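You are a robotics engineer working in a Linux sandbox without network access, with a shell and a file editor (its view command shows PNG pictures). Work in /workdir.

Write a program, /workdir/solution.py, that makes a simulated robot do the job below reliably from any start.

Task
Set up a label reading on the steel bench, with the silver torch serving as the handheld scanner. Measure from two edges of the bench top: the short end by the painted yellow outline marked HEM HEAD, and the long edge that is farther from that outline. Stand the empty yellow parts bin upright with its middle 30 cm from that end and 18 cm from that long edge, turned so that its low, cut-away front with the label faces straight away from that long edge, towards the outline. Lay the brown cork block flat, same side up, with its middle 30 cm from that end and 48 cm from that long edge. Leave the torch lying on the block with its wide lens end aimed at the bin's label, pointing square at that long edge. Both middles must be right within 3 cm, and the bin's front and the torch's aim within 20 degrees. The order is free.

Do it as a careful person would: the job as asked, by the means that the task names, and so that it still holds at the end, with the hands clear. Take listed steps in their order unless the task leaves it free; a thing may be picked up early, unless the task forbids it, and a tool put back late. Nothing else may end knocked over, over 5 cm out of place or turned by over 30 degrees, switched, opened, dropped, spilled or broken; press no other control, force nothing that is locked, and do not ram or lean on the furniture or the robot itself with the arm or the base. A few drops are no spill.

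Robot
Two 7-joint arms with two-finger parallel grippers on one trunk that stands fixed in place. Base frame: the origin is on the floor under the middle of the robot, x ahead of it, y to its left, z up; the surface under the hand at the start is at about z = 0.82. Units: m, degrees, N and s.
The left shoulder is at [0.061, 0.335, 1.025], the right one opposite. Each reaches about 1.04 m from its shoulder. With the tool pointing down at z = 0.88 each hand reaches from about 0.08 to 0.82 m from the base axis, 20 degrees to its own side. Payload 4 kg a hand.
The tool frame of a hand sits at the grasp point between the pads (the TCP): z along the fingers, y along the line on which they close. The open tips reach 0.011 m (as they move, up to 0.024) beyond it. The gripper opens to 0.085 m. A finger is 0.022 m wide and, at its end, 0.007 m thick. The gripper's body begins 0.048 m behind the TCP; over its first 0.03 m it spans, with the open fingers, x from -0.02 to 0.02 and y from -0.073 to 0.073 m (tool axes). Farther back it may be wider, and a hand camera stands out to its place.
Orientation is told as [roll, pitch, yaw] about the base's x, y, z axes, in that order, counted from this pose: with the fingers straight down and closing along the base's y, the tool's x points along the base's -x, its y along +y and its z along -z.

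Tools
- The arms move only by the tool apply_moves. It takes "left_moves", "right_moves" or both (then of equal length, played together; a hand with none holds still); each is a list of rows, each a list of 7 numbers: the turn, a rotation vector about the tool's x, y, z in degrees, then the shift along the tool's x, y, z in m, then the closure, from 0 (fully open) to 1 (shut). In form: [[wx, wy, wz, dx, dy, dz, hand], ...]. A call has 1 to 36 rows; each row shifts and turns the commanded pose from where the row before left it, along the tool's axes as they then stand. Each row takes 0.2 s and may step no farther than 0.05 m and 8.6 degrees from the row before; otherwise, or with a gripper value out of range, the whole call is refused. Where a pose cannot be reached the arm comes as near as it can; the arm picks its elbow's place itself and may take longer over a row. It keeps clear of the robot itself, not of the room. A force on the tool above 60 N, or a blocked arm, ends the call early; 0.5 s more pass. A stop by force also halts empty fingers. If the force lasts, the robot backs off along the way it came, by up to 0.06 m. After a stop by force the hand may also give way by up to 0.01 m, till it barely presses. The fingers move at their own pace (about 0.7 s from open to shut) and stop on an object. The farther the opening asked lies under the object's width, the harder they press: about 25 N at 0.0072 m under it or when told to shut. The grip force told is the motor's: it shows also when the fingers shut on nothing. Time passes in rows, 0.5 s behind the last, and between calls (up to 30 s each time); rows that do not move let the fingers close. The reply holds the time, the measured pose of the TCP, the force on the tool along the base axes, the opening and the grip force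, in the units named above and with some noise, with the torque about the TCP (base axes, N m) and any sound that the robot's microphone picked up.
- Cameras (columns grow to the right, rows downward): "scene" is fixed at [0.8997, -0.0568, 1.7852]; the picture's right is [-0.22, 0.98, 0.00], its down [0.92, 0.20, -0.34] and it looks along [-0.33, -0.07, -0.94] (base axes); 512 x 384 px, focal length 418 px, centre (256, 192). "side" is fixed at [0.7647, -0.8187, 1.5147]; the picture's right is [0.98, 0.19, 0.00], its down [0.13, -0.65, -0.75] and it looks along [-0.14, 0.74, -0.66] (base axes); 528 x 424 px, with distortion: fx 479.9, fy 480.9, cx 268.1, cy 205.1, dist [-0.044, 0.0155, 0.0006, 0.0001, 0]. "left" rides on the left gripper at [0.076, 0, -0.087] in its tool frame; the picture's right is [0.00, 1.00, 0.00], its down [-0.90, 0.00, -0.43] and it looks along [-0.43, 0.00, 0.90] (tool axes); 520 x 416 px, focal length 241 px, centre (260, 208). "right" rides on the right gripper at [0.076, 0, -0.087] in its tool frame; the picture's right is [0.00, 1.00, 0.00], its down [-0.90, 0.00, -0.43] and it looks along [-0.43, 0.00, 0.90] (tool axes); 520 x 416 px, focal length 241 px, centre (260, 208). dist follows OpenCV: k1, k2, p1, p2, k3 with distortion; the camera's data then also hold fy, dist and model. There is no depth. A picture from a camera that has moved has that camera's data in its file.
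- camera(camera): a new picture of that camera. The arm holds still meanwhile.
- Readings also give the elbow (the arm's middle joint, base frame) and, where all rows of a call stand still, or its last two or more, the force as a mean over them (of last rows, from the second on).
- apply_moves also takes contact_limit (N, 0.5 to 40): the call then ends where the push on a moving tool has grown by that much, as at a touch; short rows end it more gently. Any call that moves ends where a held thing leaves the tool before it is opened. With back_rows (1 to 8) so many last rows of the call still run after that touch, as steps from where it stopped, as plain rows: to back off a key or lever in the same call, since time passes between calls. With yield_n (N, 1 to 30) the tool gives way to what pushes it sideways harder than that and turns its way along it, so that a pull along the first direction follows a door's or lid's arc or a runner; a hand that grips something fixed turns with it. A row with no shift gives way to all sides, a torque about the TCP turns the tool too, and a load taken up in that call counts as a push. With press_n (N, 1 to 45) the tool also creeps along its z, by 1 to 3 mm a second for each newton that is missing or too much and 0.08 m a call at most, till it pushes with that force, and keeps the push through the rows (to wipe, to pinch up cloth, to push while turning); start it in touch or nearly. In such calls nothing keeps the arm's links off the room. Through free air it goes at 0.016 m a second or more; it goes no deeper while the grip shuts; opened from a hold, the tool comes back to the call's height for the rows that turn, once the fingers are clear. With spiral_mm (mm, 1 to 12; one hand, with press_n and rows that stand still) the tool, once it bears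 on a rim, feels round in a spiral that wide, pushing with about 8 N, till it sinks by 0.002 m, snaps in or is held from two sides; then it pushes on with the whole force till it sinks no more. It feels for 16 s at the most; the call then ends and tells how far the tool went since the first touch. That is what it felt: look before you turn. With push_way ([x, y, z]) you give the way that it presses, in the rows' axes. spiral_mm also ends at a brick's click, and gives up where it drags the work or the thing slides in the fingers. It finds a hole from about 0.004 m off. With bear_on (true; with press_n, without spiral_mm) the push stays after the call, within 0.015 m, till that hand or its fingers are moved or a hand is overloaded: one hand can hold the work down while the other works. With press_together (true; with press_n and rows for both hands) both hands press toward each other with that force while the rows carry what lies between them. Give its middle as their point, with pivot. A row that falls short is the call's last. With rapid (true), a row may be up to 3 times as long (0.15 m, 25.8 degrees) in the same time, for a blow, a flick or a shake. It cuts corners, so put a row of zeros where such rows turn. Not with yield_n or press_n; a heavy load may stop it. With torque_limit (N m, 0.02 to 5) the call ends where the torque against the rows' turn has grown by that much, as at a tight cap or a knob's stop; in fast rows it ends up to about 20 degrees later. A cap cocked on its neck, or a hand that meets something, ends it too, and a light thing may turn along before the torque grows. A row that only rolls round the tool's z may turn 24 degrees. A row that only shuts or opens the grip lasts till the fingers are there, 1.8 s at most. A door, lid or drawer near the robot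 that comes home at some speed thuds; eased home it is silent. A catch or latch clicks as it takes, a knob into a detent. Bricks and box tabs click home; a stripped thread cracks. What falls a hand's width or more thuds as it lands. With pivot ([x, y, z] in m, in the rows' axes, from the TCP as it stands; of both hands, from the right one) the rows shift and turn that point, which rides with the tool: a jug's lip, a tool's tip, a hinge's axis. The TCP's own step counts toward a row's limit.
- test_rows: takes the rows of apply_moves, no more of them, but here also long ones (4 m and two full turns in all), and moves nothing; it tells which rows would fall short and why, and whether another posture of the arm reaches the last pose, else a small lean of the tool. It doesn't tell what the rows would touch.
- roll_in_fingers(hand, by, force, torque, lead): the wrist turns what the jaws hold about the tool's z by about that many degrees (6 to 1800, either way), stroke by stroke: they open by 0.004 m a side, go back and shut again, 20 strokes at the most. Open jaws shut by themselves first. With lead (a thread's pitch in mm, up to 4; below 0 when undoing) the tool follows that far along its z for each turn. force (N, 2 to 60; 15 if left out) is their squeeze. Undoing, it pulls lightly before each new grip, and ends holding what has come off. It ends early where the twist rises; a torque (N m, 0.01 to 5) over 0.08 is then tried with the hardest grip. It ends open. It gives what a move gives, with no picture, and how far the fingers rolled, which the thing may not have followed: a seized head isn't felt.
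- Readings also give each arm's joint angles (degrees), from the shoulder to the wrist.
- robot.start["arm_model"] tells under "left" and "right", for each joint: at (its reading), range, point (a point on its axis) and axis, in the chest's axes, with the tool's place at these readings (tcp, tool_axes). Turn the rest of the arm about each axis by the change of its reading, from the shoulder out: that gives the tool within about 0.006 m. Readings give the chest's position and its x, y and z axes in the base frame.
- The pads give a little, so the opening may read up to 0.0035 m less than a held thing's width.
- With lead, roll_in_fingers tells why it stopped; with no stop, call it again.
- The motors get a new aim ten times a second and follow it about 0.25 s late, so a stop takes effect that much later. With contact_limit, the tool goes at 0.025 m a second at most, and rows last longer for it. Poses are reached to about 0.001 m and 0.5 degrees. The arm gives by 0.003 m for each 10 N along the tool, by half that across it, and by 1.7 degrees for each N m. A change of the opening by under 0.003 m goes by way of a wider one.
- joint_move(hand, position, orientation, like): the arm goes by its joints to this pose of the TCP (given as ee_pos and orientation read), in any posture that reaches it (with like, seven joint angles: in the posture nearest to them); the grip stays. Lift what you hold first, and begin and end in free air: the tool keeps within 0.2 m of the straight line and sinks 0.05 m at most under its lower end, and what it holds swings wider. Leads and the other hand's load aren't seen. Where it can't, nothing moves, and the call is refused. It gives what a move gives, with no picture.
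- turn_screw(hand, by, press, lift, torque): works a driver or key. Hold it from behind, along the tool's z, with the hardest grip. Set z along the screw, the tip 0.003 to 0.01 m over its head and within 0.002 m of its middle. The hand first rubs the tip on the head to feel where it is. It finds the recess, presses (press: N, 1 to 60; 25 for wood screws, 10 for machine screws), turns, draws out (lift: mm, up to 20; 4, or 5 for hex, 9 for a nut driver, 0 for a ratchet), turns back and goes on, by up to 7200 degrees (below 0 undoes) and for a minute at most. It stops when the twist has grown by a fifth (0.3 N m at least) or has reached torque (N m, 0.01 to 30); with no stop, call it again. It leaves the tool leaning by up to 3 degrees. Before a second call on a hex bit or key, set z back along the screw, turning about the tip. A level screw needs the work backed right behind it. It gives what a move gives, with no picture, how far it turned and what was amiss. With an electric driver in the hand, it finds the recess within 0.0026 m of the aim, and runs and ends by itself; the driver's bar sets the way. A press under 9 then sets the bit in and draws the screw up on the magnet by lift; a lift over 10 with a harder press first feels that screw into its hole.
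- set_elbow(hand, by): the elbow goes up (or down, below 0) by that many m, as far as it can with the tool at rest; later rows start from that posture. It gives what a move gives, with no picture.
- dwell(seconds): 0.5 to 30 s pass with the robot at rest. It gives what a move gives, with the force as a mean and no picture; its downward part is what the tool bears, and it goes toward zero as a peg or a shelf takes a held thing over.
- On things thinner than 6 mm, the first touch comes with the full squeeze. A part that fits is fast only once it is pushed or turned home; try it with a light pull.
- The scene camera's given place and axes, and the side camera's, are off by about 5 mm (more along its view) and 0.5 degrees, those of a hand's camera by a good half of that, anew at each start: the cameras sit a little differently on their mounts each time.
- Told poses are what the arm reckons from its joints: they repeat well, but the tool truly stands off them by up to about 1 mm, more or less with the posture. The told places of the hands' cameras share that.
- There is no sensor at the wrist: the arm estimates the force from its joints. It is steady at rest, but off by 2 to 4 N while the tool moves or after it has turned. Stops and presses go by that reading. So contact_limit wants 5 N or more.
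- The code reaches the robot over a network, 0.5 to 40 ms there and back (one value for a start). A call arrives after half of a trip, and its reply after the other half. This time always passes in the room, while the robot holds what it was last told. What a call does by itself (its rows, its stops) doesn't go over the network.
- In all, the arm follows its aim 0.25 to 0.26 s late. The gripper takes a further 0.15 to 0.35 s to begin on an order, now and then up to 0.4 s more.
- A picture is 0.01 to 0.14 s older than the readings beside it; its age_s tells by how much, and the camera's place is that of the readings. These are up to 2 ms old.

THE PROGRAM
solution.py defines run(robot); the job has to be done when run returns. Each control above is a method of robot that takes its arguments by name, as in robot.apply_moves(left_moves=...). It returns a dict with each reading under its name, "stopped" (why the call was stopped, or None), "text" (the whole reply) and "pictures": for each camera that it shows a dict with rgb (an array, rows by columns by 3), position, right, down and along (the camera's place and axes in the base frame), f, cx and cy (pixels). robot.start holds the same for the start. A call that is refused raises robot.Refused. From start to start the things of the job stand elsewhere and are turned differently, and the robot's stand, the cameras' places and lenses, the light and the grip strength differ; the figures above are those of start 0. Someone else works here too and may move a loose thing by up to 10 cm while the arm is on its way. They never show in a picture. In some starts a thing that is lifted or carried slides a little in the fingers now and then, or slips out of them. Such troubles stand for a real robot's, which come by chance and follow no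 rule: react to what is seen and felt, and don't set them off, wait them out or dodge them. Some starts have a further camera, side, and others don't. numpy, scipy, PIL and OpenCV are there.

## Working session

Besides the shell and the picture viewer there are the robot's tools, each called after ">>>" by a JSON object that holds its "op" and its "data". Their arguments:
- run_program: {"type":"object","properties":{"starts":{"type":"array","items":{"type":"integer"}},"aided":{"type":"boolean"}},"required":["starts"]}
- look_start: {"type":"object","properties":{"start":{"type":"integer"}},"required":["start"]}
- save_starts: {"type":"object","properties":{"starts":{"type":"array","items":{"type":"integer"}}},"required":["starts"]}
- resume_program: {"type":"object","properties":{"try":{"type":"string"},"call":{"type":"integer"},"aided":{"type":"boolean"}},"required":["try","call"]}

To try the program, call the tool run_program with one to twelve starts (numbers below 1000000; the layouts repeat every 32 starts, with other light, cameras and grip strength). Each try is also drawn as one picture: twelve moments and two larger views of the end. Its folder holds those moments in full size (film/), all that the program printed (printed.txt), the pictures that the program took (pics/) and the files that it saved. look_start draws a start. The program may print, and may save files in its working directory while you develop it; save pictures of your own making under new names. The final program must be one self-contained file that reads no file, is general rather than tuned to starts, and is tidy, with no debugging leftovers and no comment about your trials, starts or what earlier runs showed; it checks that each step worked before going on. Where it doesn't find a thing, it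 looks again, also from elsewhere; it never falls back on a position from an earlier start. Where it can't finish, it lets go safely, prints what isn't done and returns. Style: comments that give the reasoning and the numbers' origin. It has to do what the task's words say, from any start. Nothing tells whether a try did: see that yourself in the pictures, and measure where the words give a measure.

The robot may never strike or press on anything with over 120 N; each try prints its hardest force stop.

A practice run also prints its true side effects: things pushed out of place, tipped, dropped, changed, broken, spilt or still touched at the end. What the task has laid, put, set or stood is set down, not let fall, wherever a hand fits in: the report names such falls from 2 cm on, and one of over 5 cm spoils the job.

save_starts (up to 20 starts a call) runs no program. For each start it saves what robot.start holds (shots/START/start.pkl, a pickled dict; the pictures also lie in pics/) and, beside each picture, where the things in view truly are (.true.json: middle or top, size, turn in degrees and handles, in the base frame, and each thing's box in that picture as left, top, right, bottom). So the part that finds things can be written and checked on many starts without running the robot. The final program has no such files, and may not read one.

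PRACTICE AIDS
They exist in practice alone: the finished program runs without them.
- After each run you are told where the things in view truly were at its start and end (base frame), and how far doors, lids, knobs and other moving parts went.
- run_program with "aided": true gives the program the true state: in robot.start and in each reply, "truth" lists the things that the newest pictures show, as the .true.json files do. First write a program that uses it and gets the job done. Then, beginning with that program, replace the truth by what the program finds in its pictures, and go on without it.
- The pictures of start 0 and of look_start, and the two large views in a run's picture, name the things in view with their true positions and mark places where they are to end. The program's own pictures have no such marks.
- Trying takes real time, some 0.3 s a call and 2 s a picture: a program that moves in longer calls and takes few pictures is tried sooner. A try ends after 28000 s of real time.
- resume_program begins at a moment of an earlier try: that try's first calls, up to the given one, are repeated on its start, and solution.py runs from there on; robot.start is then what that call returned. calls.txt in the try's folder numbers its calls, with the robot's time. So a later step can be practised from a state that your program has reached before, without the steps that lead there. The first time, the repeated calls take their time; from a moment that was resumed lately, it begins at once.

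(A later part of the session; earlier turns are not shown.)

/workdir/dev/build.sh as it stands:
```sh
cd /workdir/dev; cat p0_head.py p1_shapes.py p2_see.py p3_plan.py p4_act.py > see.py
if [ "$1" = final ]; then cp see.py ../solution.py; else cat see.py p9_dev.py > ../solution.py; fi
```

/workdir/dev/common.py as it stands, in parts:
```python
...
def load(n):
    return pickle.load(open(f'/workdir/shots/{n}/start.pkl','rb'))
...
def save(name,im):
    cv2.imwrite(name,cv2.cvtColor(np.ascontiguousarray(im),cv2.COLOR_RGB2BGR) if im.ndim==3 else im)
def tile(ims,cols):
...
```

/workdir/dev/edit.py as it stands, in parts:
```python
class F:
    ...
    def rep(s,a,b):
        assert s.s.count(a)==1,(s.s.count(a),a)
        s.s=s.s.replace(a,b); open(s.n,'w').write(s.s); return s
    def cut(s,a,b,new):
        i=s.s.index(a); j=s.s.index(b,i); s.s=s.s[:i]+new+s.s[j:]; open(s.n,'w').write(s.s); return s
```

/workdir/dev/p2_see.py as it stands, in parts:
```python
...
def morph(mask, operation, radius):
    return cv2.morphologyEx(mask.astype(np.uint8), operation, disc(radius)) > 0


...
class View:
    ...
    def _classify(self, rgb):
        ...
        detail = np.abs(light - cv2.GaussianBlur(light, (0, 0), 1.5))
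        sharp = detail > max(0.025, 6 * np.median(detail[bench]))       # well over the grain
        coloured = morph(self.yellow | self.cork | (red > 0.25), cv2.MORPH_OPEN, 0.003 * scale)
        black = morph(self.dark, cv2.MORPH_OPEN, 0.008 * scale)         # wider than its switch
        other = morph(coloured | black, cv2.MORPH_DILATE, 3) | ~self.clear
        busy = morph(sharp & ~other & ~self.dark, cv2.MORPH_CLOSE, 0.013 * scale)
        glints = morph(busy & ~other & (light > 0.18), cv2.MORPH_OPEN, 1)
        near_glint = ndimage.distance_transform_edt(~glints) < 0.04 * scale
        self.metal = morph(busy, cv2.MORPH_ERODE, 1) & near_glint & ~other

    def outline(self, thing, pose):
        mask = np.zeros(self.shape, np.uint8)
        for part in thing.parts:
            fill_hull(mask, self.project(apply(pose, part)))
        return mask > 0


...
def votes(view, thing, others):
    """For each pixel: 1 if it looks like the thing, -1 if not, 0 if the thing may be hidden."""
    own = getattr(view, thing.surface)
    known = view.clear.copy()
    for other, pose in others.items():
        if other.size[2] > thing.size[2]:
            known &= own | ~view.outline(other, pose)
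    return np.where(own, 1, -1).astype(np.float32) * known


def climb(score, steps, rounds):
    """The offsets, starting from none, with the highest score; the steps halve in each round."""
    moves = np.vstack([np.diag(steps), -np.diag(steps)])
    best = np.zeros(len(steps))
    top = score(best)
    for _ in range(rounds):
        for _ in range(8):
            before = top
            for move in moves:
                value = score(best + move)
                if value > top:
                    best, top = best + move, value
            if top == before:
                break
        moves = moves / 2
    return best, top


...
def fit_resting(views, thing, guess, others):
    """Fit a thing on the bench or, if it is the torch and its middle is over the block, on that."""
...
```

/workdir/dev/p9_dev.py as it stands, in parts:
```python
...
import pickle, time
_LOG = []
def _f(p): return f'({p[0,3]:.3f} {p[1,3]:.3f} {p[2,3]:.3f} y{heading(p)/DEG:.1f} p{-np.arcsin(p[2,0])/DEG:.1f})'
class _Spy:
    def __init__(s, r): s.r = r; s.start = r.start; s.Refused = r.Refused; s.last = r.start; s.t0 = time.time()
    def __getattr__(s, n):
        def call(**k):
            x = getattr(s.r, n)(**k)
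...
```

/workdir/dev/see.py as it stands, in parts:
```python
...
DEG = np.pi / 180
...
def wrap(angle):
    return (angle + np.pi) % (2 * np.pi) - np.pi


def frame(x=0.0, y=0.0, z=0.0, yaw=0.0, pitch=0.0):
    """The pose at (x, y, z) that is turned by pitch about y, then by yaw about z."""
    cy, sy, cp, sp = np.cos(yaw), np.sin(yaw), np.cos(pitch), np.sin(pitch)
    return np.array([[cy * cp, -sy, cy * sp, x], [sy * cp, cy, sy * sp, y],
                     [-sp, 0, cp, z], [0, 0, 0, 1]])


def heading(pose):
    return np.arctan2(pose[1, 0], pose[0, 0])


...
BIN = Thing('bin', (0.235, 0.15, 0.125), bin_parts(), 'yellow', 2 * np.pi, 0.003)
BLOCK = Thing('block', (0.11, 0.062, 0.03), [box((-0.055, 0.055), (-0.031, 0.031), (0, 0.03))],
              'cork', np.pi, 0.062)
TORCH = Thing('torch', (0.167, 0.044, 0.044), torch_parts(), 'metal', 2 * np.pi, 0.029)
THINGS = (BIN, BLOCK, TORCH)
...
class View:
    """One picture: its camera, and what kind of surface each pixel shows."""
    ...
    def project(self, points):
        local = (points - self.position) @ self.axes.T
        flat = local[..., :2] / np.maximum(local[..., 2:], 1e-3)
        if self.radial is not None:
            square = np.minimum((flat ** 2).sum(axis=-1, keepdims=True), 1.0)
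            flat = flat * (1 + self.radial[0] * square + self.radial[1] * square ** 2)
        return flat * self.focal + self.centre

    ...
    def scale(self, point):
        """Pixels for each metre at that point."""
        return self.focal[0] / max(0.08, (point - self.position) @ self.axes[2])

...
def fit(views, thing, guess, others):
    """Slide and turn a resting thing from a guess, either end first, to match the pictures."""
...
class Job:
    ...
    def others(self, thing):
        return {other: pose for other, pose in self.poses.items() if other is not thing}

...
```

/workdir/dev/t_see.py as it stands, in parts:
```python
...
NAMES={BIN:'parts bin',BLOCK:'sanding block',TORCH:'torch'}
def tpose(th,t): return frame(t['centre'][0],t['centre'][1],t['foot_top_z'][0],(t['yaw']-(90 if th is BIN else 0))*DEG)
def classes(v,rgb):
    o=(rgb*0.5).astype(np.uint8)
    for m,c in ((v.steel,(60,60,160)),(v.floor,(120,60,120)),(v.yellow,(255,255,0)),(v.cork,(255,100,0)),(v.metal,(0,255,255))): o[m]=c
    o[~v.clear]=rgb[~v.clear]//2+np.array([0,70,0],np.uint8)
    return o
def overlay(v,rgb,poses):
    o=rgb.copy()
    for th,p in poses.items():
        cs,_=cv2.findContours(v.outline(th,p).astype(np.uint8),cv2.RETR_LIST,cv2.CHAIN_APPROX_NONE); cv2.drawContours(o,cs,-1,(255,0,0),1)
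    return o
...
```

```bash
cd /workdir; grep -v "pic[0-9]* s[ci]" runs/005_start15/printed.txt | cut -c1-170 | head -90; sed -n 1,3p runs/005_start1/calls.txt; ls runs/005_start1 runs/005_start1/film
```

```text
  mv t10.0 r14 j l n0 [0.46, 0.5001, 1.16] F [-1.0, 0.5, -2.0] g 0.0851 0.1 q [-18, 28, 31, 55, -27, 116, -41] 
  mv t20.4 r29 j r n0 [0.4596, -0.5499, 1.1598] F [-1.1, 1.1, 2.6] g 0.0851 0.1 q [-26, 28, 30, 55, -30, 112, -55] 
  pic2 left s bin[0.669, 0.074, 0.882]y50.0t0 block[0.62, -0.247, 0.835]y-90.0t0 torch[0.497, -0.365, 0.842]y115.0t0
  pic3 right s bin[0.669, 0.074, 0.882]y50.0t0 block[0.62, -0.247, 0.835]y-90.0t0 torch[0.497, -0.365, 0.842]y115.0t0
  fit_resting bin (0.665 0.065 0.820 y140.0 p0.0) -> (0.675 0.069 0.820 y-41.0 p-0.0) m0.88 s3748
  fit_resting bin (0.615 0.130 0.820 y100.0 p0.0) -> (0.671 0.073 0.820 y-40.0 p-0.0) m0.89 s3800
  fit_resting bin (0.725 0.010 0.820 y140.0 p0.0) -> (0.673 0.071 0.820 y-40.0 p-0.0) m0.89 s3664
  fit_resting block (0.625 -0.250 0.820 y90.0 p0.0) -> (0.623 -0.241 0.820 y90.0 p-0.0) m0.82 s424
  fit_resting torch (0.500 -0.370 0.820 y120.0 p0.0) -> (0.497 -0.365 0.820 y115.9 p-0.0) m0.92 s569
STEP bin left  lean10 yaw-40 h0.020 to (0.532 -0.047 0.820 y-0.5 p-0.0) bench (0.355 0.254 0.820 y-0.5 p-0.0)
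  mv t26.4 r43 a l n16 [0.6977, 0.1449, 1.0726] F [-2.1, 2.1, -1.3] g 0.0504 0.0 q [15, 47, 4, 31, -7, 93, 26] 
  pic4 left s bin[0.669, 0.074, 0.882]y50.0t0 block[0.62, -0.247, 0.835]y-90.0t0 torch[0.497, -0.365, 0.842]y115.0t0
  fit_resting bin (0.671 0.073 0.820 y-40.0 p-0.0) -> (0.668 0.070 0.820 y-40.0 p-0.0) m0.92 s5472
  mv t27.8 r46 a l n3 [0.7062, 0.1325, 0.9863] F [-1.7, 2.0, -0.5] g 0.0504 0.0 q [16, 48, 3, 45, -7, 78, 27] 
  pic5 left s bin[0.669, 0.074, 0.882]y50.0t0 block[0.62, -0.247, 0.835]y-90.0t0 torch[0.497, -0.365, 0.842]y115.0t0
  fit_resting bin (0.668 0.070 0.820 y-40.0 p-0.0) -> (0.671 0.073 0.820 y-40.0 p-0.0) m0.80 s7000
  mv t31.1 r53 a l n13 [0.717, 0.1285, 0.9308] F [-1.3, 0.4, -0.6] g 0.0504 0.0 q [16, 51, 3, 48, -7, 72, 27] 
  mv t32.8 r55 a l n1 [0.7174, 0.1288, 0.9311] F [0.1, -0.3, 0.2] g 0.0033 21.4 q [16, 52, 3, 48, -7, 72, 28] 
  mv t33.9 r58 a l n3 [0.7174, 0.1306, 0.9524] F [-0.8, -0.2, -3.6] g 0.0029 20.7 q [16, 50, 3, 46, -6, 74, 27] 
  pic6 left s bin[0.67, 0.077, 0.9]y50.0t3 block[0.62, -0.247, 0.835]y-90.0t0 torch[0.497, -0.365, 0.842]y115.0t0
  fit_held bin (0.673 0.076 0.839 y-39.9 p0.1) -> (0.673 0.076 0.837 y-39.9 p0.1) m0.80 s5781
  mv t37.0 r67 a l n12 [0.5315, 0.0253, 0.9539] F [-0.9, -0.5, -4.6] g 0.0029 20.6 q [46, 33, 17, 80, -6, 60, -29] 
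  pic7 left s bin[0.528, -0.047, 0.903]y89.0t2 block[0.62, -0.247, 0.835]y-90.0t0 torch[0.497, -0.365, 0.842]y115.0t0
  fit_held bin (0.530 -0.048 0.840 y-1.0 p0.5) -> (0.530 -0.048 0.841 y-1.0 p0.5) m0.99 s5862
  mv t37.7 r71 a l n1 [0.5317, 0.0256, 0.9512] F [-0.9, 0.2, -4.1] g 0.0029 20.2 q [47, 33, 18, 81, -5, 58, -30] 
  mv t41.9 r80 a l n16 [0.531, 0.0246, 0.9313] F [-1.2, 0.0, -0.7] g 0.0029 20.9 q [46, 34, 17, 84, -6, 55, -29] stopped in row 16 (left hand): the force on the tool chan
  mv t43.4 r83 a l n1 [0.5315, 0.0247, 0.9313] F [-0.7, -0.7, 0.4] g 0.0495 0.1 q [46, 34, 17, 83, -5, 56, -30] 
  mv t45.0 r85 a l n6 [0.5053, 0.0247, 1.0715] F [0.3, -0.3, -1.0] g 0.0495 0.1 q [48, 26, 18, 70, -2, 77, -32] 
  pic8 left s bin[0.529, -0.048, 0.882]y89.0t0 block[0.62, -0.247, 0.835]y-90.0t0 torch[0.497, -0.365, 0.842]y115.0t0
  fit_resting bin (0.532 -0.047 0.820 y-0.5 p-0.0) -> (0.530 -0.052 0.820 y-1.0 p-0.0) m0.98 s5465
  mv t49.0 r92 a l n13 [0.4583, 0.4992, 1.1598] F [0.2, -0.5, 1.3] g 0.0851 0.1 q [-13, 29, 41, 56, -31, 117, -38] 
  pic11 left s bin[0.529, -0.048, 0.882]y89.0t0 block[0.62, -0.247, 0.835]y-90.0t0 torch[0.497, -0.365, 0.842]y115.0t0
  pic12 right s bin[0.529, -0.048, 0.882]y89.0t0 block[0.62, -0.247, 0.835]y-90.0t0 torch[0.497, -0.365, 0.842]y115.0t0
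  fit_resting bin (0.530 -0.052 0.820 y-1.0 p-0.0) -> (0.530 -0.046 0.820 y-1.0 p-0.0) m0.95 s4368
  fit_resting block (0.623 -0.241 0.820 y90.0 p-0.0) -> (0.623 -0.246 0.820 y89.0 p-0.0) m0.85 s412
  fit_resting torch (0.497 -0.365 0.820 y115.9 p-0.0) -> (0.498 -0.367 0.820 y115.9 p-0.0) m0.92 s471
STEP block right  lean25 yaw90 h0.020 to (0.832 -0.050 0.820 y-0.5 p-0.0) bench (0.355 0.254 0.820 y-0.5 p-0.0)
  mv t55.3 r105 a r n25 [0.6235, -0.3263, 1.02] F [-0.1, -0.3, 3.6] g 0.0851 0.0 q [-20, 41, -17, 59, -14, 85, 99] 
  pic13 right s bin[0.529, -0.048, 0.882]y89.0t0 block[0.62, -0.247, 0.835]y-90.0t0 torch[0.497, -0.365, 0.842]y115.0t0
  fit_resting block (0.623 -0.241 0.820 y90.0 p-0.0) -> (0.619 -0.247 0.820 y90.0 p-0.0) m0.94 s632
  mv t57.0 r108 a r n5 [0.6195, -0.2762, 0.901] F [-1.0, -3.4, 2.5] g 0.0851 0.0 q [-17, 45, -16, 75, -15, 65, 101] 
  pic14 right s bin[0.529, -0.048, 0.882]y89.0t0 block[0.62, -0.247, 0.835]y-90.0t0 torch[0.497, -0.365, 0.842]y115.0t0
  fit_resting block (0.619 -0.247 0.820 y90.0 p-0.0) -> (0.618 -0.247 0.820 y90.0 p-0.0) m0.95 s866
  mv t60.4 r115 a r n14 [0.6163, -0.2499, 0.8467] F [0.2, -0.3, 0.6] g 0.0851 0.0 q [-15, 48, -17, 79, -15, 56, 102] 
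  mv t62.2 r118 a r n1 [0.6172, -0.2499, 0.8469] F [0.9, 1.5, 0.1] g 0.062 25.0 q [-15, 48, -17, 79, -15, 57, 102] 
  mv t63.1 r120 a r n2 [0.6179, -0.2517, 0.8662] F [1.8, 3.1, 0.0] g 0.062 24.7 q [-15, 47, -17, 78, -15, 58, 101] 
  pic15 right s bin[0.529, -0.048, 0.882]y89.0t0 block[0.618, -0.248, 0.855]y-90.0t1 torch[0.497, -0.365, 0.842]y115.0t0
  fit_held block (0.618 -0.248 0.840 y90.1 p-0.0) -> (0.618 -0.252 0.838 y90.1 p6.0) m0.99 s752
  mv t68.1 r133 a r n22 [0.8289, -0.0501, 0.8666] F [0.3, 0.4, 0.2] g 0.062 24.7 q [30, 67, 27, 32, -17, 60, -19] 
  pic16 right s bin[0.529, -0.048, 0.882]y89.0t0 block[0.834, -0.051, 0.855]y179.0t1 torch[0.497, -0.365, 0.842]y115.0t0
  fit_held block (0.829 -0.050 0.838 y-0.7 p6.2) -> (0.830 -0.050 0.838 y-0.6 p4.2) m0.99 s784
  mv t69.1 r137 a r n1 [0.8309, -0.0497, 0.866] F [0.0, 0.4, 0.1] g 0.062 25.2 q [30, 67, 27, 32, -17, 60, -19] 
  mv t73.2 r146 a r n16 [0.8317, -0.0502, 0.847] F [2.2, 0.3, 1.6] g 0.062 24.7 q [30, 69, 26, 33, -17, 58, -19] stopped in row 16 (right hand): the force on the tool cha
  mv t74.3 r149 a r n1 [0.8317, -0.0502, 0.847] F [1.9, 0.3, 1.3] g 0.0847 0.2 q [30, 69, 26, 33, -17, 58, -19] 
  mv t76.6 r151 a r n8 [0.7504, -0.0486, 1.02] F [0.9, 2.6, 0.9] g 0.0847 0.0 q [36, 49, 28, 44, -12, 66, -20] 
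  pic17 right s bin[0.529, -0.048, 0.882]y89.0t0 block[0.837, -0.051, 0.835]y179.0t0 torch[0.497, -0.365, 0.842]y115.0t0
  fit_resting block (0.832 -0.050 0.820 y-0.5 p-0.0) -> (0.836 -0.049 0.820 y-0.5 p-0.0) m0.92 s617
  mv t81.0 r158 a r n15 [0.4613, -0.5492, 1.161] F [0.4, 1.7, 0.4] g 0.0847 0.2 q [-19, 30, 45, 54, -37, 116, -50] 
  pic20 left s bin[0.529, -0.048, 0.882]y89.0t0 block[0.837, -0.051, 0.835]y179.0t0 torch[0.497, -0.365, 0.842]y115.0t0
  pic21 right s bin[0.529, -0.048, 0.882]y89.0t0 block[0.837, -0.051, 0.835]y179.0t0 torch[0.497, -0.365, 0.842]y115.0t0
  fit_resting bin (0.530 -0.052 0.820 y-1.0 p-0.0) -> (0.530 -0.046 0.820 y-1.0 p-0.0) m0.95 s4383
  fit_resting block (0.836 -0.049 0.820 y-0.5 p-0.0) -> (0.842 -0.057 0.820 y-0.5 p-0.0) m0.78 s272
  fit_resting torch (0.497 -0.365 0.820 y115.9 p-0.0) -> (0.497 -0.364 0.820 y115.9 p-0.0) m0.91 s459
STEP torch right  lean31 yaw-64 h0.045 to (0.848 -0.049 0.850 y179.5 p-0.0) bench (0.355 0.254 0.820 y-0.5 p-0.0)
  mv t84.6 r166 a r n8 [0.4566, -0.2868, 1.0203] F [1.0, 0.8, -0.5] g 0.0601 0.0 q [60, 15, 38, 106, 25, 63, -99] 
  pic22 right s bin[0.529, -0.048, 0.882]y89.0t0 block[0.837, -0.051, 0.835]y179.0t0 torch[0.497, -0.365, 0.842]y115.0t0
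  fit_resting torch (0.497 -0.365 0.820 y115.9 p-0.0) -> (0.498 -0.364 0.820 y114.5 p-0.0) m0.93 s535
  mv t87.0 r171 a r n5 [0.4898, -0.3458, 0.9066] F [0.3, 1.6, -0.8] g 0.0601 0.2 q [47, 28, 38, 114, 23, 39, -96] 
  pic23 right s bin[0.529, -0.048, 0.882]y89.0t0 block[0.837, -0.051, 0.835]y179.0t0 torch[0.497, -0.365, 0.842]y115.0t0
  fit_resting torch (0.498 -0.364 0.820 y114.5 p-0.0) -> (0.497 -0.362 0.820 y115.9 p-0.0) m0.90 s587
  mv t90.5 r177 a r n14 [0.5018, -0.3726, 0.8518] F [-0.1, -0.2, 1.4] g 0.0601 0.0 q [41, 35, 37, 118, 22, 26, -95] 
  mv t92.1 r179 a r n1 [0.5018, -0.3726, 0.8518] F [-0.4, -0.8, 0.9] g 0.0299 24.8 q [41, 35, 37, 118, 22, 26, -95] 
  mv t93.6 r182 a r n5 [0.5031, -0.3721, 0.8969] F [0.6, 0.2, -2.2] g 0.0299 24.9 q [41, 29, 37, 115, 23, 34, -92] 
  pic24 right s bin[0.529, -0.048, 0.882]y89.0t0 block[0.837, -0.051, 0.835]y179.0t0 torch[0.498, -0.365, 0.887]y116.0t0
  fit_held torch (0.497 -0.361 0.865 y116.0 p-0.2) -> (0.497 -0.360 0.870 y116.0 p-1.2) m0.50 s155
  mv t99.4 r194 a r n26 [0.8605, -0.0496, 0.8972] F [0.2, -1.4, -1.4] g 0.0299 24.9 q [22, 67, -7, 28, 22, 57, -31] 
  pic25 right s bin[0.529, -0.048, 0.882]y89.0t0 block[0.837, -0.051, 0.835]y179.0t0 torch[0.852, -0.051, 0.887]y179.0t0
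  fit_held torch (0.847 -0.049 0.870 y179.3 p-0.7) -> (0.847 -0.049 0.866 y179.4 p2.3) m0.46 s129
  mv t100.1 r197 a r n1 [0.8619, -0.0492, 0.8958] F [0.8, -1.7, -1.1] g 0.0299 25.1 q [22, 68, -7, 26, 22, 59, -30] 
  mv t103.2 r204 a r n13 [0.8612, -0.0495, 0.8811] F [0.8, 1.1, 2.0] g 0.0299 24.7 q [22, 68, -7, 28, 22, 57, -31] 
  mv t105.2 r207 a r n1 [0.8605, -0.0496, 0.8809] F [-0.3, 0.4, -0.6] g 0.0605 0.0 q [22, 68, -7, 28, 22, 57, -31] 
  mv t107.2 r211 a r n7 [0.7784, -0.0476, 1.0179] F [0.1, -0.1, 0.9] g 0.0601 0.1 q [25, 49, -6, 45, 22, 60, -35] 
  pic26 right s bin[0.529, -0.048, 0.882]y89.0t0 block[0.837, -0.051, 0.835]y179.0t0 torch[0.851, -0.051, 0.871]y179.0t2
  fit_resting torch (0.848 -0.049 0.850 y179.5 p-0.0) -> (0.845 -0.047 0.850 y2.9 p-0.0) m0.70 s265
  mv t111.1 r218 a r n16 [0.4603, -0.5507, 1.1604] F [-2.0, 3.5, -0.6] g 0.0851 0.1 q [-36, 27, 9, 54, -22, 110, -61] 
  pic29 left s bin[0.529, -0.048, 0.882]y89.0t0 block[0.837, -0.051, 0.835]y179.0t0 torch[0.851, -0.051, 0.871]y179.0t2
  pic30 right s bin[0.529, -0.048, 0.882]y89.0t0 block[0.837, -0.051, 0.835]y179.0t0 torch[0.851, -0.051, 0.871]y179.0t2
  fit_resting bin (0.530 -0.052 0.820 y-1.0 p-0.0) -> (0.531 -0.045 0.820 y-1.0 p-0.0) m0.95 s4372
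  fit_resting block (0.836 -0.049 0.820 y-0.5 p-0.0) -> (0.844 -0.061 0.820 y-12.0 p-0.0) m0.58 s78
  fit_resting block (0.840 -0.065 0.820 y10.0 p0.0) -> (0.844 -0.064 0.820 y-6.7 p-0.0) m0.58 s78
1 5.8 s joint_move
2 16.5 s joint_move
3 16.5 s camera
runs/005_start1:
calls.txt
film
film.png
log.pkl
pics
printed.txt
solution.py

runs/005_start1/film:
00_0s.png
01_16s.png
02_40s.png
03_57s.png
04_76s.png
05_95s.png
06_117s.png
07_132s.png
08_170s.png
09_193s.png
10_220s.png
11_243s.png
```

```bash
cd /workdir/dev; cat common.py t_see.py t_plan.py edit.py
```

```text
import pickle, json, glob, numpy as np, cv2
def load(n):
    return pickle.load(open(f'/workdir/shots/{n}/start.pkl','rb'))
def truth(n):
    T={}
    for f in sorted(glob.glob(f'/workdir/shots/{n}/pics/*.true.json')):
        for t in json.load(open(f))['things']: T[t['name']]=t
    return T
def save(name,im):
    cv2.imwrite(name,cv2.cvtColor(np.ascontiguousarray(im),cv2.COLOR_RGB2BGR) if im.ndim==3 else im)
def tile(ims,cols):
    h=max(i.shape[0] for i in ims); w=max(i.shape[1] for i in ims)
    rows=(len(ims)+cols-1)//cols
    o=np.zeros((rows*h,cols*w,3),np.uint8)
    for k,i in enumerate(ims):
        if i.ndim==2: i=np.dstack([i]*3)
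        o[k//cols*h:k//cols*h+i.shape[0],k%cols*w:k%cols*w+i.shape[1]]=i
    return o
import sys,time
from common import *
from see import *
cv2.setNumThreads(1)
NAMES={BIN:'parts bin',BLOCK:'sanding block',TORCH:'torch'}
def tpose(th,t): return frame(t['centre'][0],t['centre'][1],t['foot_top_z'][0],(t['yaw']-(90 if th is BIN else 0))*DEG)
def classes(v,rgb):
    o=(rgb*0.5).astype(np.uint8)
    for m,c in ((v.steel,(60,60,160)),(v.floor,(120,60,120)),(v.yellow,(255,255,0)),(v.cork,(255,100,0)),(v.metal,(0,255,255))): o[m]=c
    o[~v.clear]=rgb[~v.clear]//2+np.array([0,70,0],np.uint8)
    return o
def overlay(v,rgb,poses):
    o=rgb.copy()
    for th,p in poses.items():
        cs,_=cv2.findContours(v.outline(th,p).astype(np.uint8),cv2.RETR_LIST,cv2.CHAIN_APPROX_NONE); cv2.drawContours(o,cs,-1,(255,0,0),1)
    return o
if __name__=='__main__':
  for n in map(int,sys.argv[2:]):
    s=load(n);T=truth(n); t=time.time()
    V=[View(c,p,s) for c,p in s['pictures'].items() if c!=sys.argv[1]]
    t1=time.time(); b=Bench(V); t2=time.time()
    out=f'{n:3d} bench {b.corner[0,3]:.3f} {b.corner[1,3]:.3f} {heading(b.corner)/DEG:4.1f}'
    poses={}
    for th in THINGS:
        g=search(V,th,b,poses); poses[th]=g.pose; tp=tpose(th,T[NAMES[th]])
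        d=(g.pose-tp)[:2,3]*1000; a=wrap((heading(g.pose)-heading(tp))*2*np.pi/th.symmetry)*th.symmetry/2/np.pi/DEG
        out+=f' | {th.name} {d[0]:4.0f} {d[1]:4.0f} {a:4.0f} m{g.match:.2f}'
    print(out,f'| t {t1-t:.1f} {t2-t1:.1f} {time.time()-t2:.1f}',flush=True)
  save('t.png',tile([classes(v,s['pictures'][v.name]['rgb']) for v in V[:3]]+[overlay(v,s['pictures'][v.name]['rgb'],poses) for v in V[:3]],3))
from t_see import *
np.set_printoptions(precision=2,suppress=True,linewidth=200)
def desc(st):
    t=st.target
    if not st.grip: return f'DRAW {st.side[0]} lean{st.start[4]/DEG:.0f} {(st.route[1]-st.route[0])[:2]}'
    return f'{st.thing.name}:{st.side[0]} l{st.grip.lean/DEG:.0f} y{st.start[3]/DEG:.0f}>{st.route[-1][3]/DEG:.0f} h{st.route[0][2]-st.start[2]:.3f} g{st.gap:.3f}'
def simulate(b,cl,poses):
    out=[]
    for k in range(8):
        P=Planner(b,cl,poses)
        if not P.pending(): return out,True
        try: st=P.next_step()
        except Setback as e: out.append('FAIL '+str(e)); break
        out.append(desc(st)+('' if apart(st.target,P.goal(st.thing))<1e-3 or not st.grip else f' ASIDE{st.target[:2,3]}'))
        poses={**poses,st.thing:st.target}
    return out,False
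def setup(n,skip='none'):
    s=load(n);T=truth(n)
    V=[View(c,p,s) for c,p in s['pictures'].items() if c!=skip]; b=Bench(V)
    poses={th:tpose(th,T[NAMES[th]]) for th in THINGS}
    return b,map_clutter(V,b,poses),poses
def mapim(cl,poses): return cv2.applyColorMap(np.clip(Obstacles(cl,poses.items()).heights*1400,0,255).astype(np.uint8),cv2.COLORMAP_TURBO)[...,::-1]
if __name__=='__main__':
  ims=[]
  for n in map(int,sys.argv[2:]):
    b,cl,poses=setup(n,sys.argv[1]); ims.append(mapim(cl,poses)); t=time.time()
    out,ok=simulate(b,cl,poses)
    print(n,f'{time.time()-t:.1f}s',' | '.join(out),flush=True)
  save('t.png',tile(ims[:12],4))
class F:
    def __init__(s,n): s.n='/workdir/dev/'+n; s.s=open(s.n).read()
    def rep(s,a,b):
        assert s.s.count(a)==1,(s.s.count(a),a)
        s.s=s.s.replace(a,b); open(s.n,'w').write(s.s); return s
    def cut(s,a,b,new):
        i=s.s.index(a); j=s.s.index(b,i); s.s=s.s[:i]+new+s.s[j:]; open(s.n,'w').write(s.s); return s
```

```bash
cd /workdir/dev; cat > lg.py <<'E'
from t_see import *
import os
BY={t.name:t for t in THINGS}
def log(run):
    d=glob.glob(f'/workdir/runs/{run}')[0]; return pickle.load(open(d+'/log.pkl','rb'))
def view(L,i): c,p,r,tr=L[0][i]; return View(c,p,r)
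def rgb(L,i): return L[0][i][1]['rgb']
def tposes(L,i):
    T={t['name']:t for t in L[0][i][3]}
    return {th:tpose(th,T[n]) for th,n in NAMES.items() if n in T}
def show(items,cols=3,name='t.png',cls=True):
    a=[];b=[]
    for L,i in items:
        v=view(L,i); a.append(rgb(L,i)); b.append(overlay(v,classes(v,rgb(L,i)),tposes(L,i)))
    save(name,tile(a+b if cls else a,cols))
E
python3 -c "
from lg import *
L=log('005_start1'); print(L[0][25][3])
show([(L,6),(L,25),(L,26)])"
```

```text
[{'name': 'parts bin', 'centre': [0.457, -0.054, 0.882], 'size': [0.15, 0.235, 0.125], 'yaw': 90.0, 'tilt': 0, 'foot_top_z': [0.82, 0.945], 'handles': [[0.571, -0.054, 0.885]]}, {'name': 'sanding block', 'centre': [0.775, -0.056, 0.835], 'size': [0.11, 0.062, 0.03], 'yaw': -180.0, 'tilt': 0, 'foot_top_z': [0.82, 0.85]}, {'name': 'torch', 'centre': [0.797, -0.057, 0.885], 'size': [0.167, 0.044, 0.044], 'yaw': -180.0, 'tilt': 1, 'foot_top_z': [0.862, 0.908], 'handles': [[0.82, -0.057, 0.88]]}]
```

View /workdir/dev/t.png

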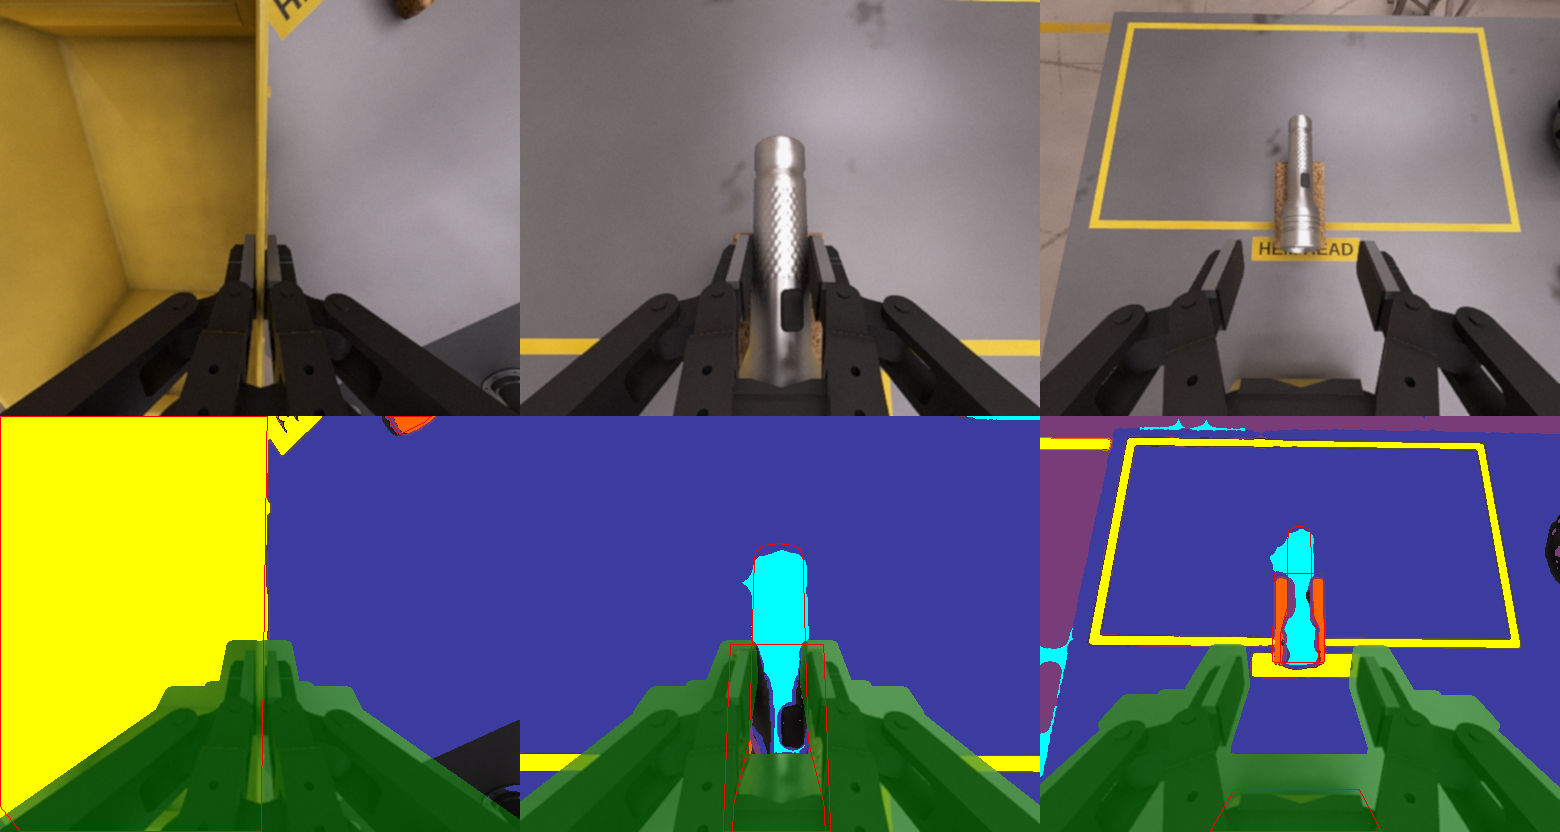

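```bash
cd /workdir/dev; export OMP_NUM_THREADS=1 OPENBLAS_NUM_THREADS=1; cat > e.py <<'E'
from edit import F
f=F('p2_see.py')
f.rep("""        self.metal = morph(busy, cv2.MORPH_ERODE, 1) & near_glint & ~other
""","""        # Where it lies on the block, it is simply what fills the gap between two strips of cork.
        bridged = morph(morph(self.cork, cv2.MORPH_OPEN, 1), cv2.MORPH_CLOSE, 0.03 * scale)
        self.metal = near_glint & (morph(busy, cv2.MORPH_ERODE, 1) & ~other
                                   | bridged & ~self.cork & ~self.yellow)
""")
f.cut("    known = view.clear.copy()\n    for other, pose in others.items():","\n\ndef climb","""    hidden = ~view.clear
    if BIN in others:
        hidden |= view.outline(BIN, others[BIN]) & ~own
    if thing is BLOCK:
        hidden |= morph(view.metal, cv2.MORPH_DILATE, 4) & ~own
    return np.where(own, 1, -1).astype(np.float32) * ~hidden
""")
f=F('p9_dev.py')
f.rep("_LOG = []\n","""_LOG = []
import builtins
def print(*a):
    with open('dev.txt', 'a') as h: builtins.print(*a, file=h)
    if not str(a[0]).startswith(('  ', 'STEP')): builtins.print(*a)
""")
E
python3 e.py; sh build.sh; cat > t1.py <<'E'
from lg import *
def err(th,p,tp):
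    d=(p-tp)[:3,3]*1000; a=wrap((heading(p)-heading(tp))*2*np.pi/th.symmetry)*th.symmetry/2/np.pi/DEG
    return f'{th.name} {d[0]:4.0f} {d[1]:4.0f} {d[2]:3.0f} a{a:4.0f}'
if __name__=='__main__':
  for r,sets in (('005_start1',[[26],[27,28,29,30],[27,29,30],[31],[32],[33]]),('005_start15',[[26],[27,28,29,30],[27,29,30]])):
    L=log(r)
    for s in sets:
        V=[view(L,i) for i in s]; T=tposes(L,s[0]); P={BIN:T[BIN]}; o=''
        for th in (BLOCK,TORCH):
            g=fit_resting(V,th,T[th],P); P[th]=g.pose; o+=err(th,g.pose,T[th])+f' m{g.match:.2f} | '
        print(r,s,o)
  L=log('005_start1'); show([(L,26),(L,27),(L,28)])
E
python3 t1.py
```

```text
005_start1 [26] block   -3   -1   0 a  -1 m0.55 | torch    0   -1   5 a   1 m0.81 | 
005_start1 [27, 28, 29, 30] block    0   -4   0 a   4 m0.78 | torch   -6   14 -25 a 163 m0.09 | 
005_start1 [27, 29, 30] block   -2   -8   0 a  -9 m0.81 | torch   31   16 -25 a 128 m0.24 | 
005_start1 [31] block    7    2   0 a   1 m0.74 | torch    4    0   5 a  -5 m0.72 | 
005_start1 [32] block   -3   -7   0 a  -1 m0.70 | torch   -7   -4   5 a   4 m0.75 | 
005_start1 [33] block    6    0   0 a   2 m0.60 | torch    6    0   5 a   1 m0.81 | 
005_start15 [26] block   -4    2   0 a   0 m0.59 | torch    3    2   4 a   1 m0.81 | 
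005_start15 [27, 28, 29, 30] block   10  -12   0 a  -8 m0.85 | torch   14  -10   4 a   3 m0.67 | 
005_start15 [27, 29, 30] block   12  -16   0 a   6 m0.87 | torch   10  -11   4 a   5 m0.69 | 
```

View /workdir/dev/t.png

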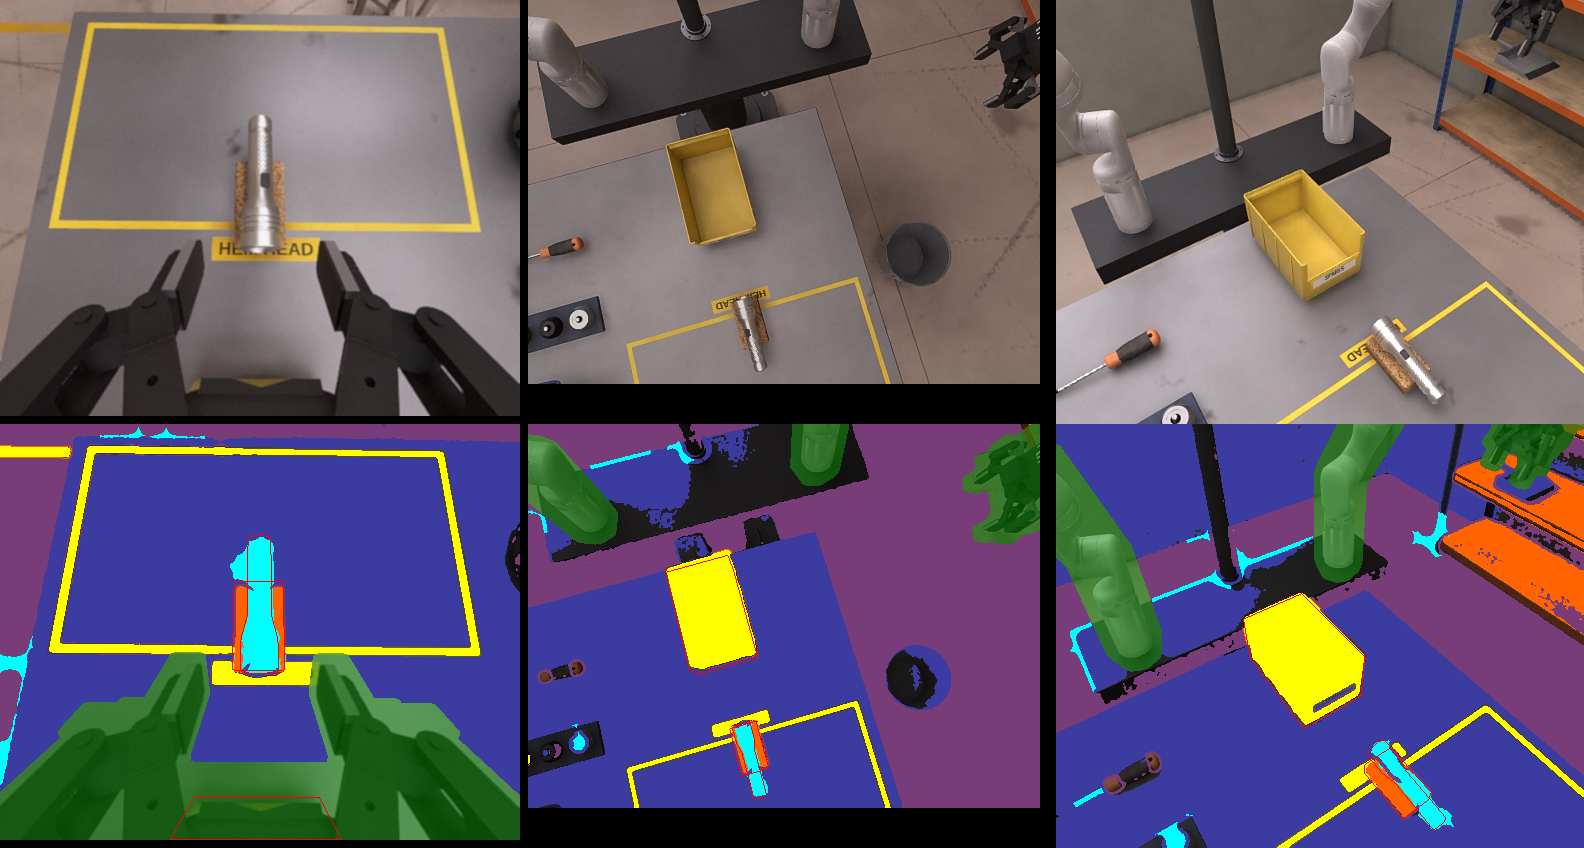

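```bash
cd /workdir/dev; export OMP_NUM_THREADS=1 OPENBLAS_NUM_THREADS=1; cat >> lg.py <<'E'
def err(th,p,tp):
    d=(p-tp)[:3,3]*1000; a=wrap((heading(p)-heading(tp))*2*np.pi/th.symmetry)*th.symmetry/2/np.pi/DEG
    return f'{th.name} {d[0]:4.0f} {d[1]:4.0f} {d[2]:3.0f} a{a:4.0f}'
def crops(items,th,name='t.png',r=0.13,size=240):
    a=[];b=[]
    for L,i in items:
        v=view(L,i); T=tposes(L,i); p=T[th][:3,3]; c=v.project(p); h=r*v.scale(p)
        M=np.array([[size/2/h,0,size/2-c[0]*size/2/h],[0,size/2/h,size/2-c[1]*size/2/h]])
        a.append(cv2.warpAffine(rgb(L,i),M,(size,size))); b.append(cv2.warpAffine(overlay(v,classes(v,rgb(L,i)),{th:T[th]}),M,(size,size),flags=cv2.INTER_NEAREST))
    save(name,tile(a+b,len(a)))
E
python3 -c "
from lg import *
L=log('005_start1'); M=log('005_start15')
crops([(L,29),(L,30),(M,29),(M,30)],TORCH)
for X in (L,M):
  for i in (27,28,29,30):
    T=tposes(X,i); v=view(X,i); g=fit([v],TORCH,frame(z=0.004)@T[TORCH],{}); print(i,err(TORCH,g.pose,T[TORCH]),round(g.match,2))
"
```

```text
27 torch   -1    4   4 a   0 0.79
28 torch    2    3   4 a 177 0.77
29 torch    2  -24   4 a   7 0.57
30 torch  -20   16   4 a  -8 0.42
27 torch    2   -8   4 a 179 0.76
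28 torch    0    2   4 a 165 0.68
29 torch    4  -20   4 a  16 0.69
30 torch  -81   92   4 a -44 0.4
```

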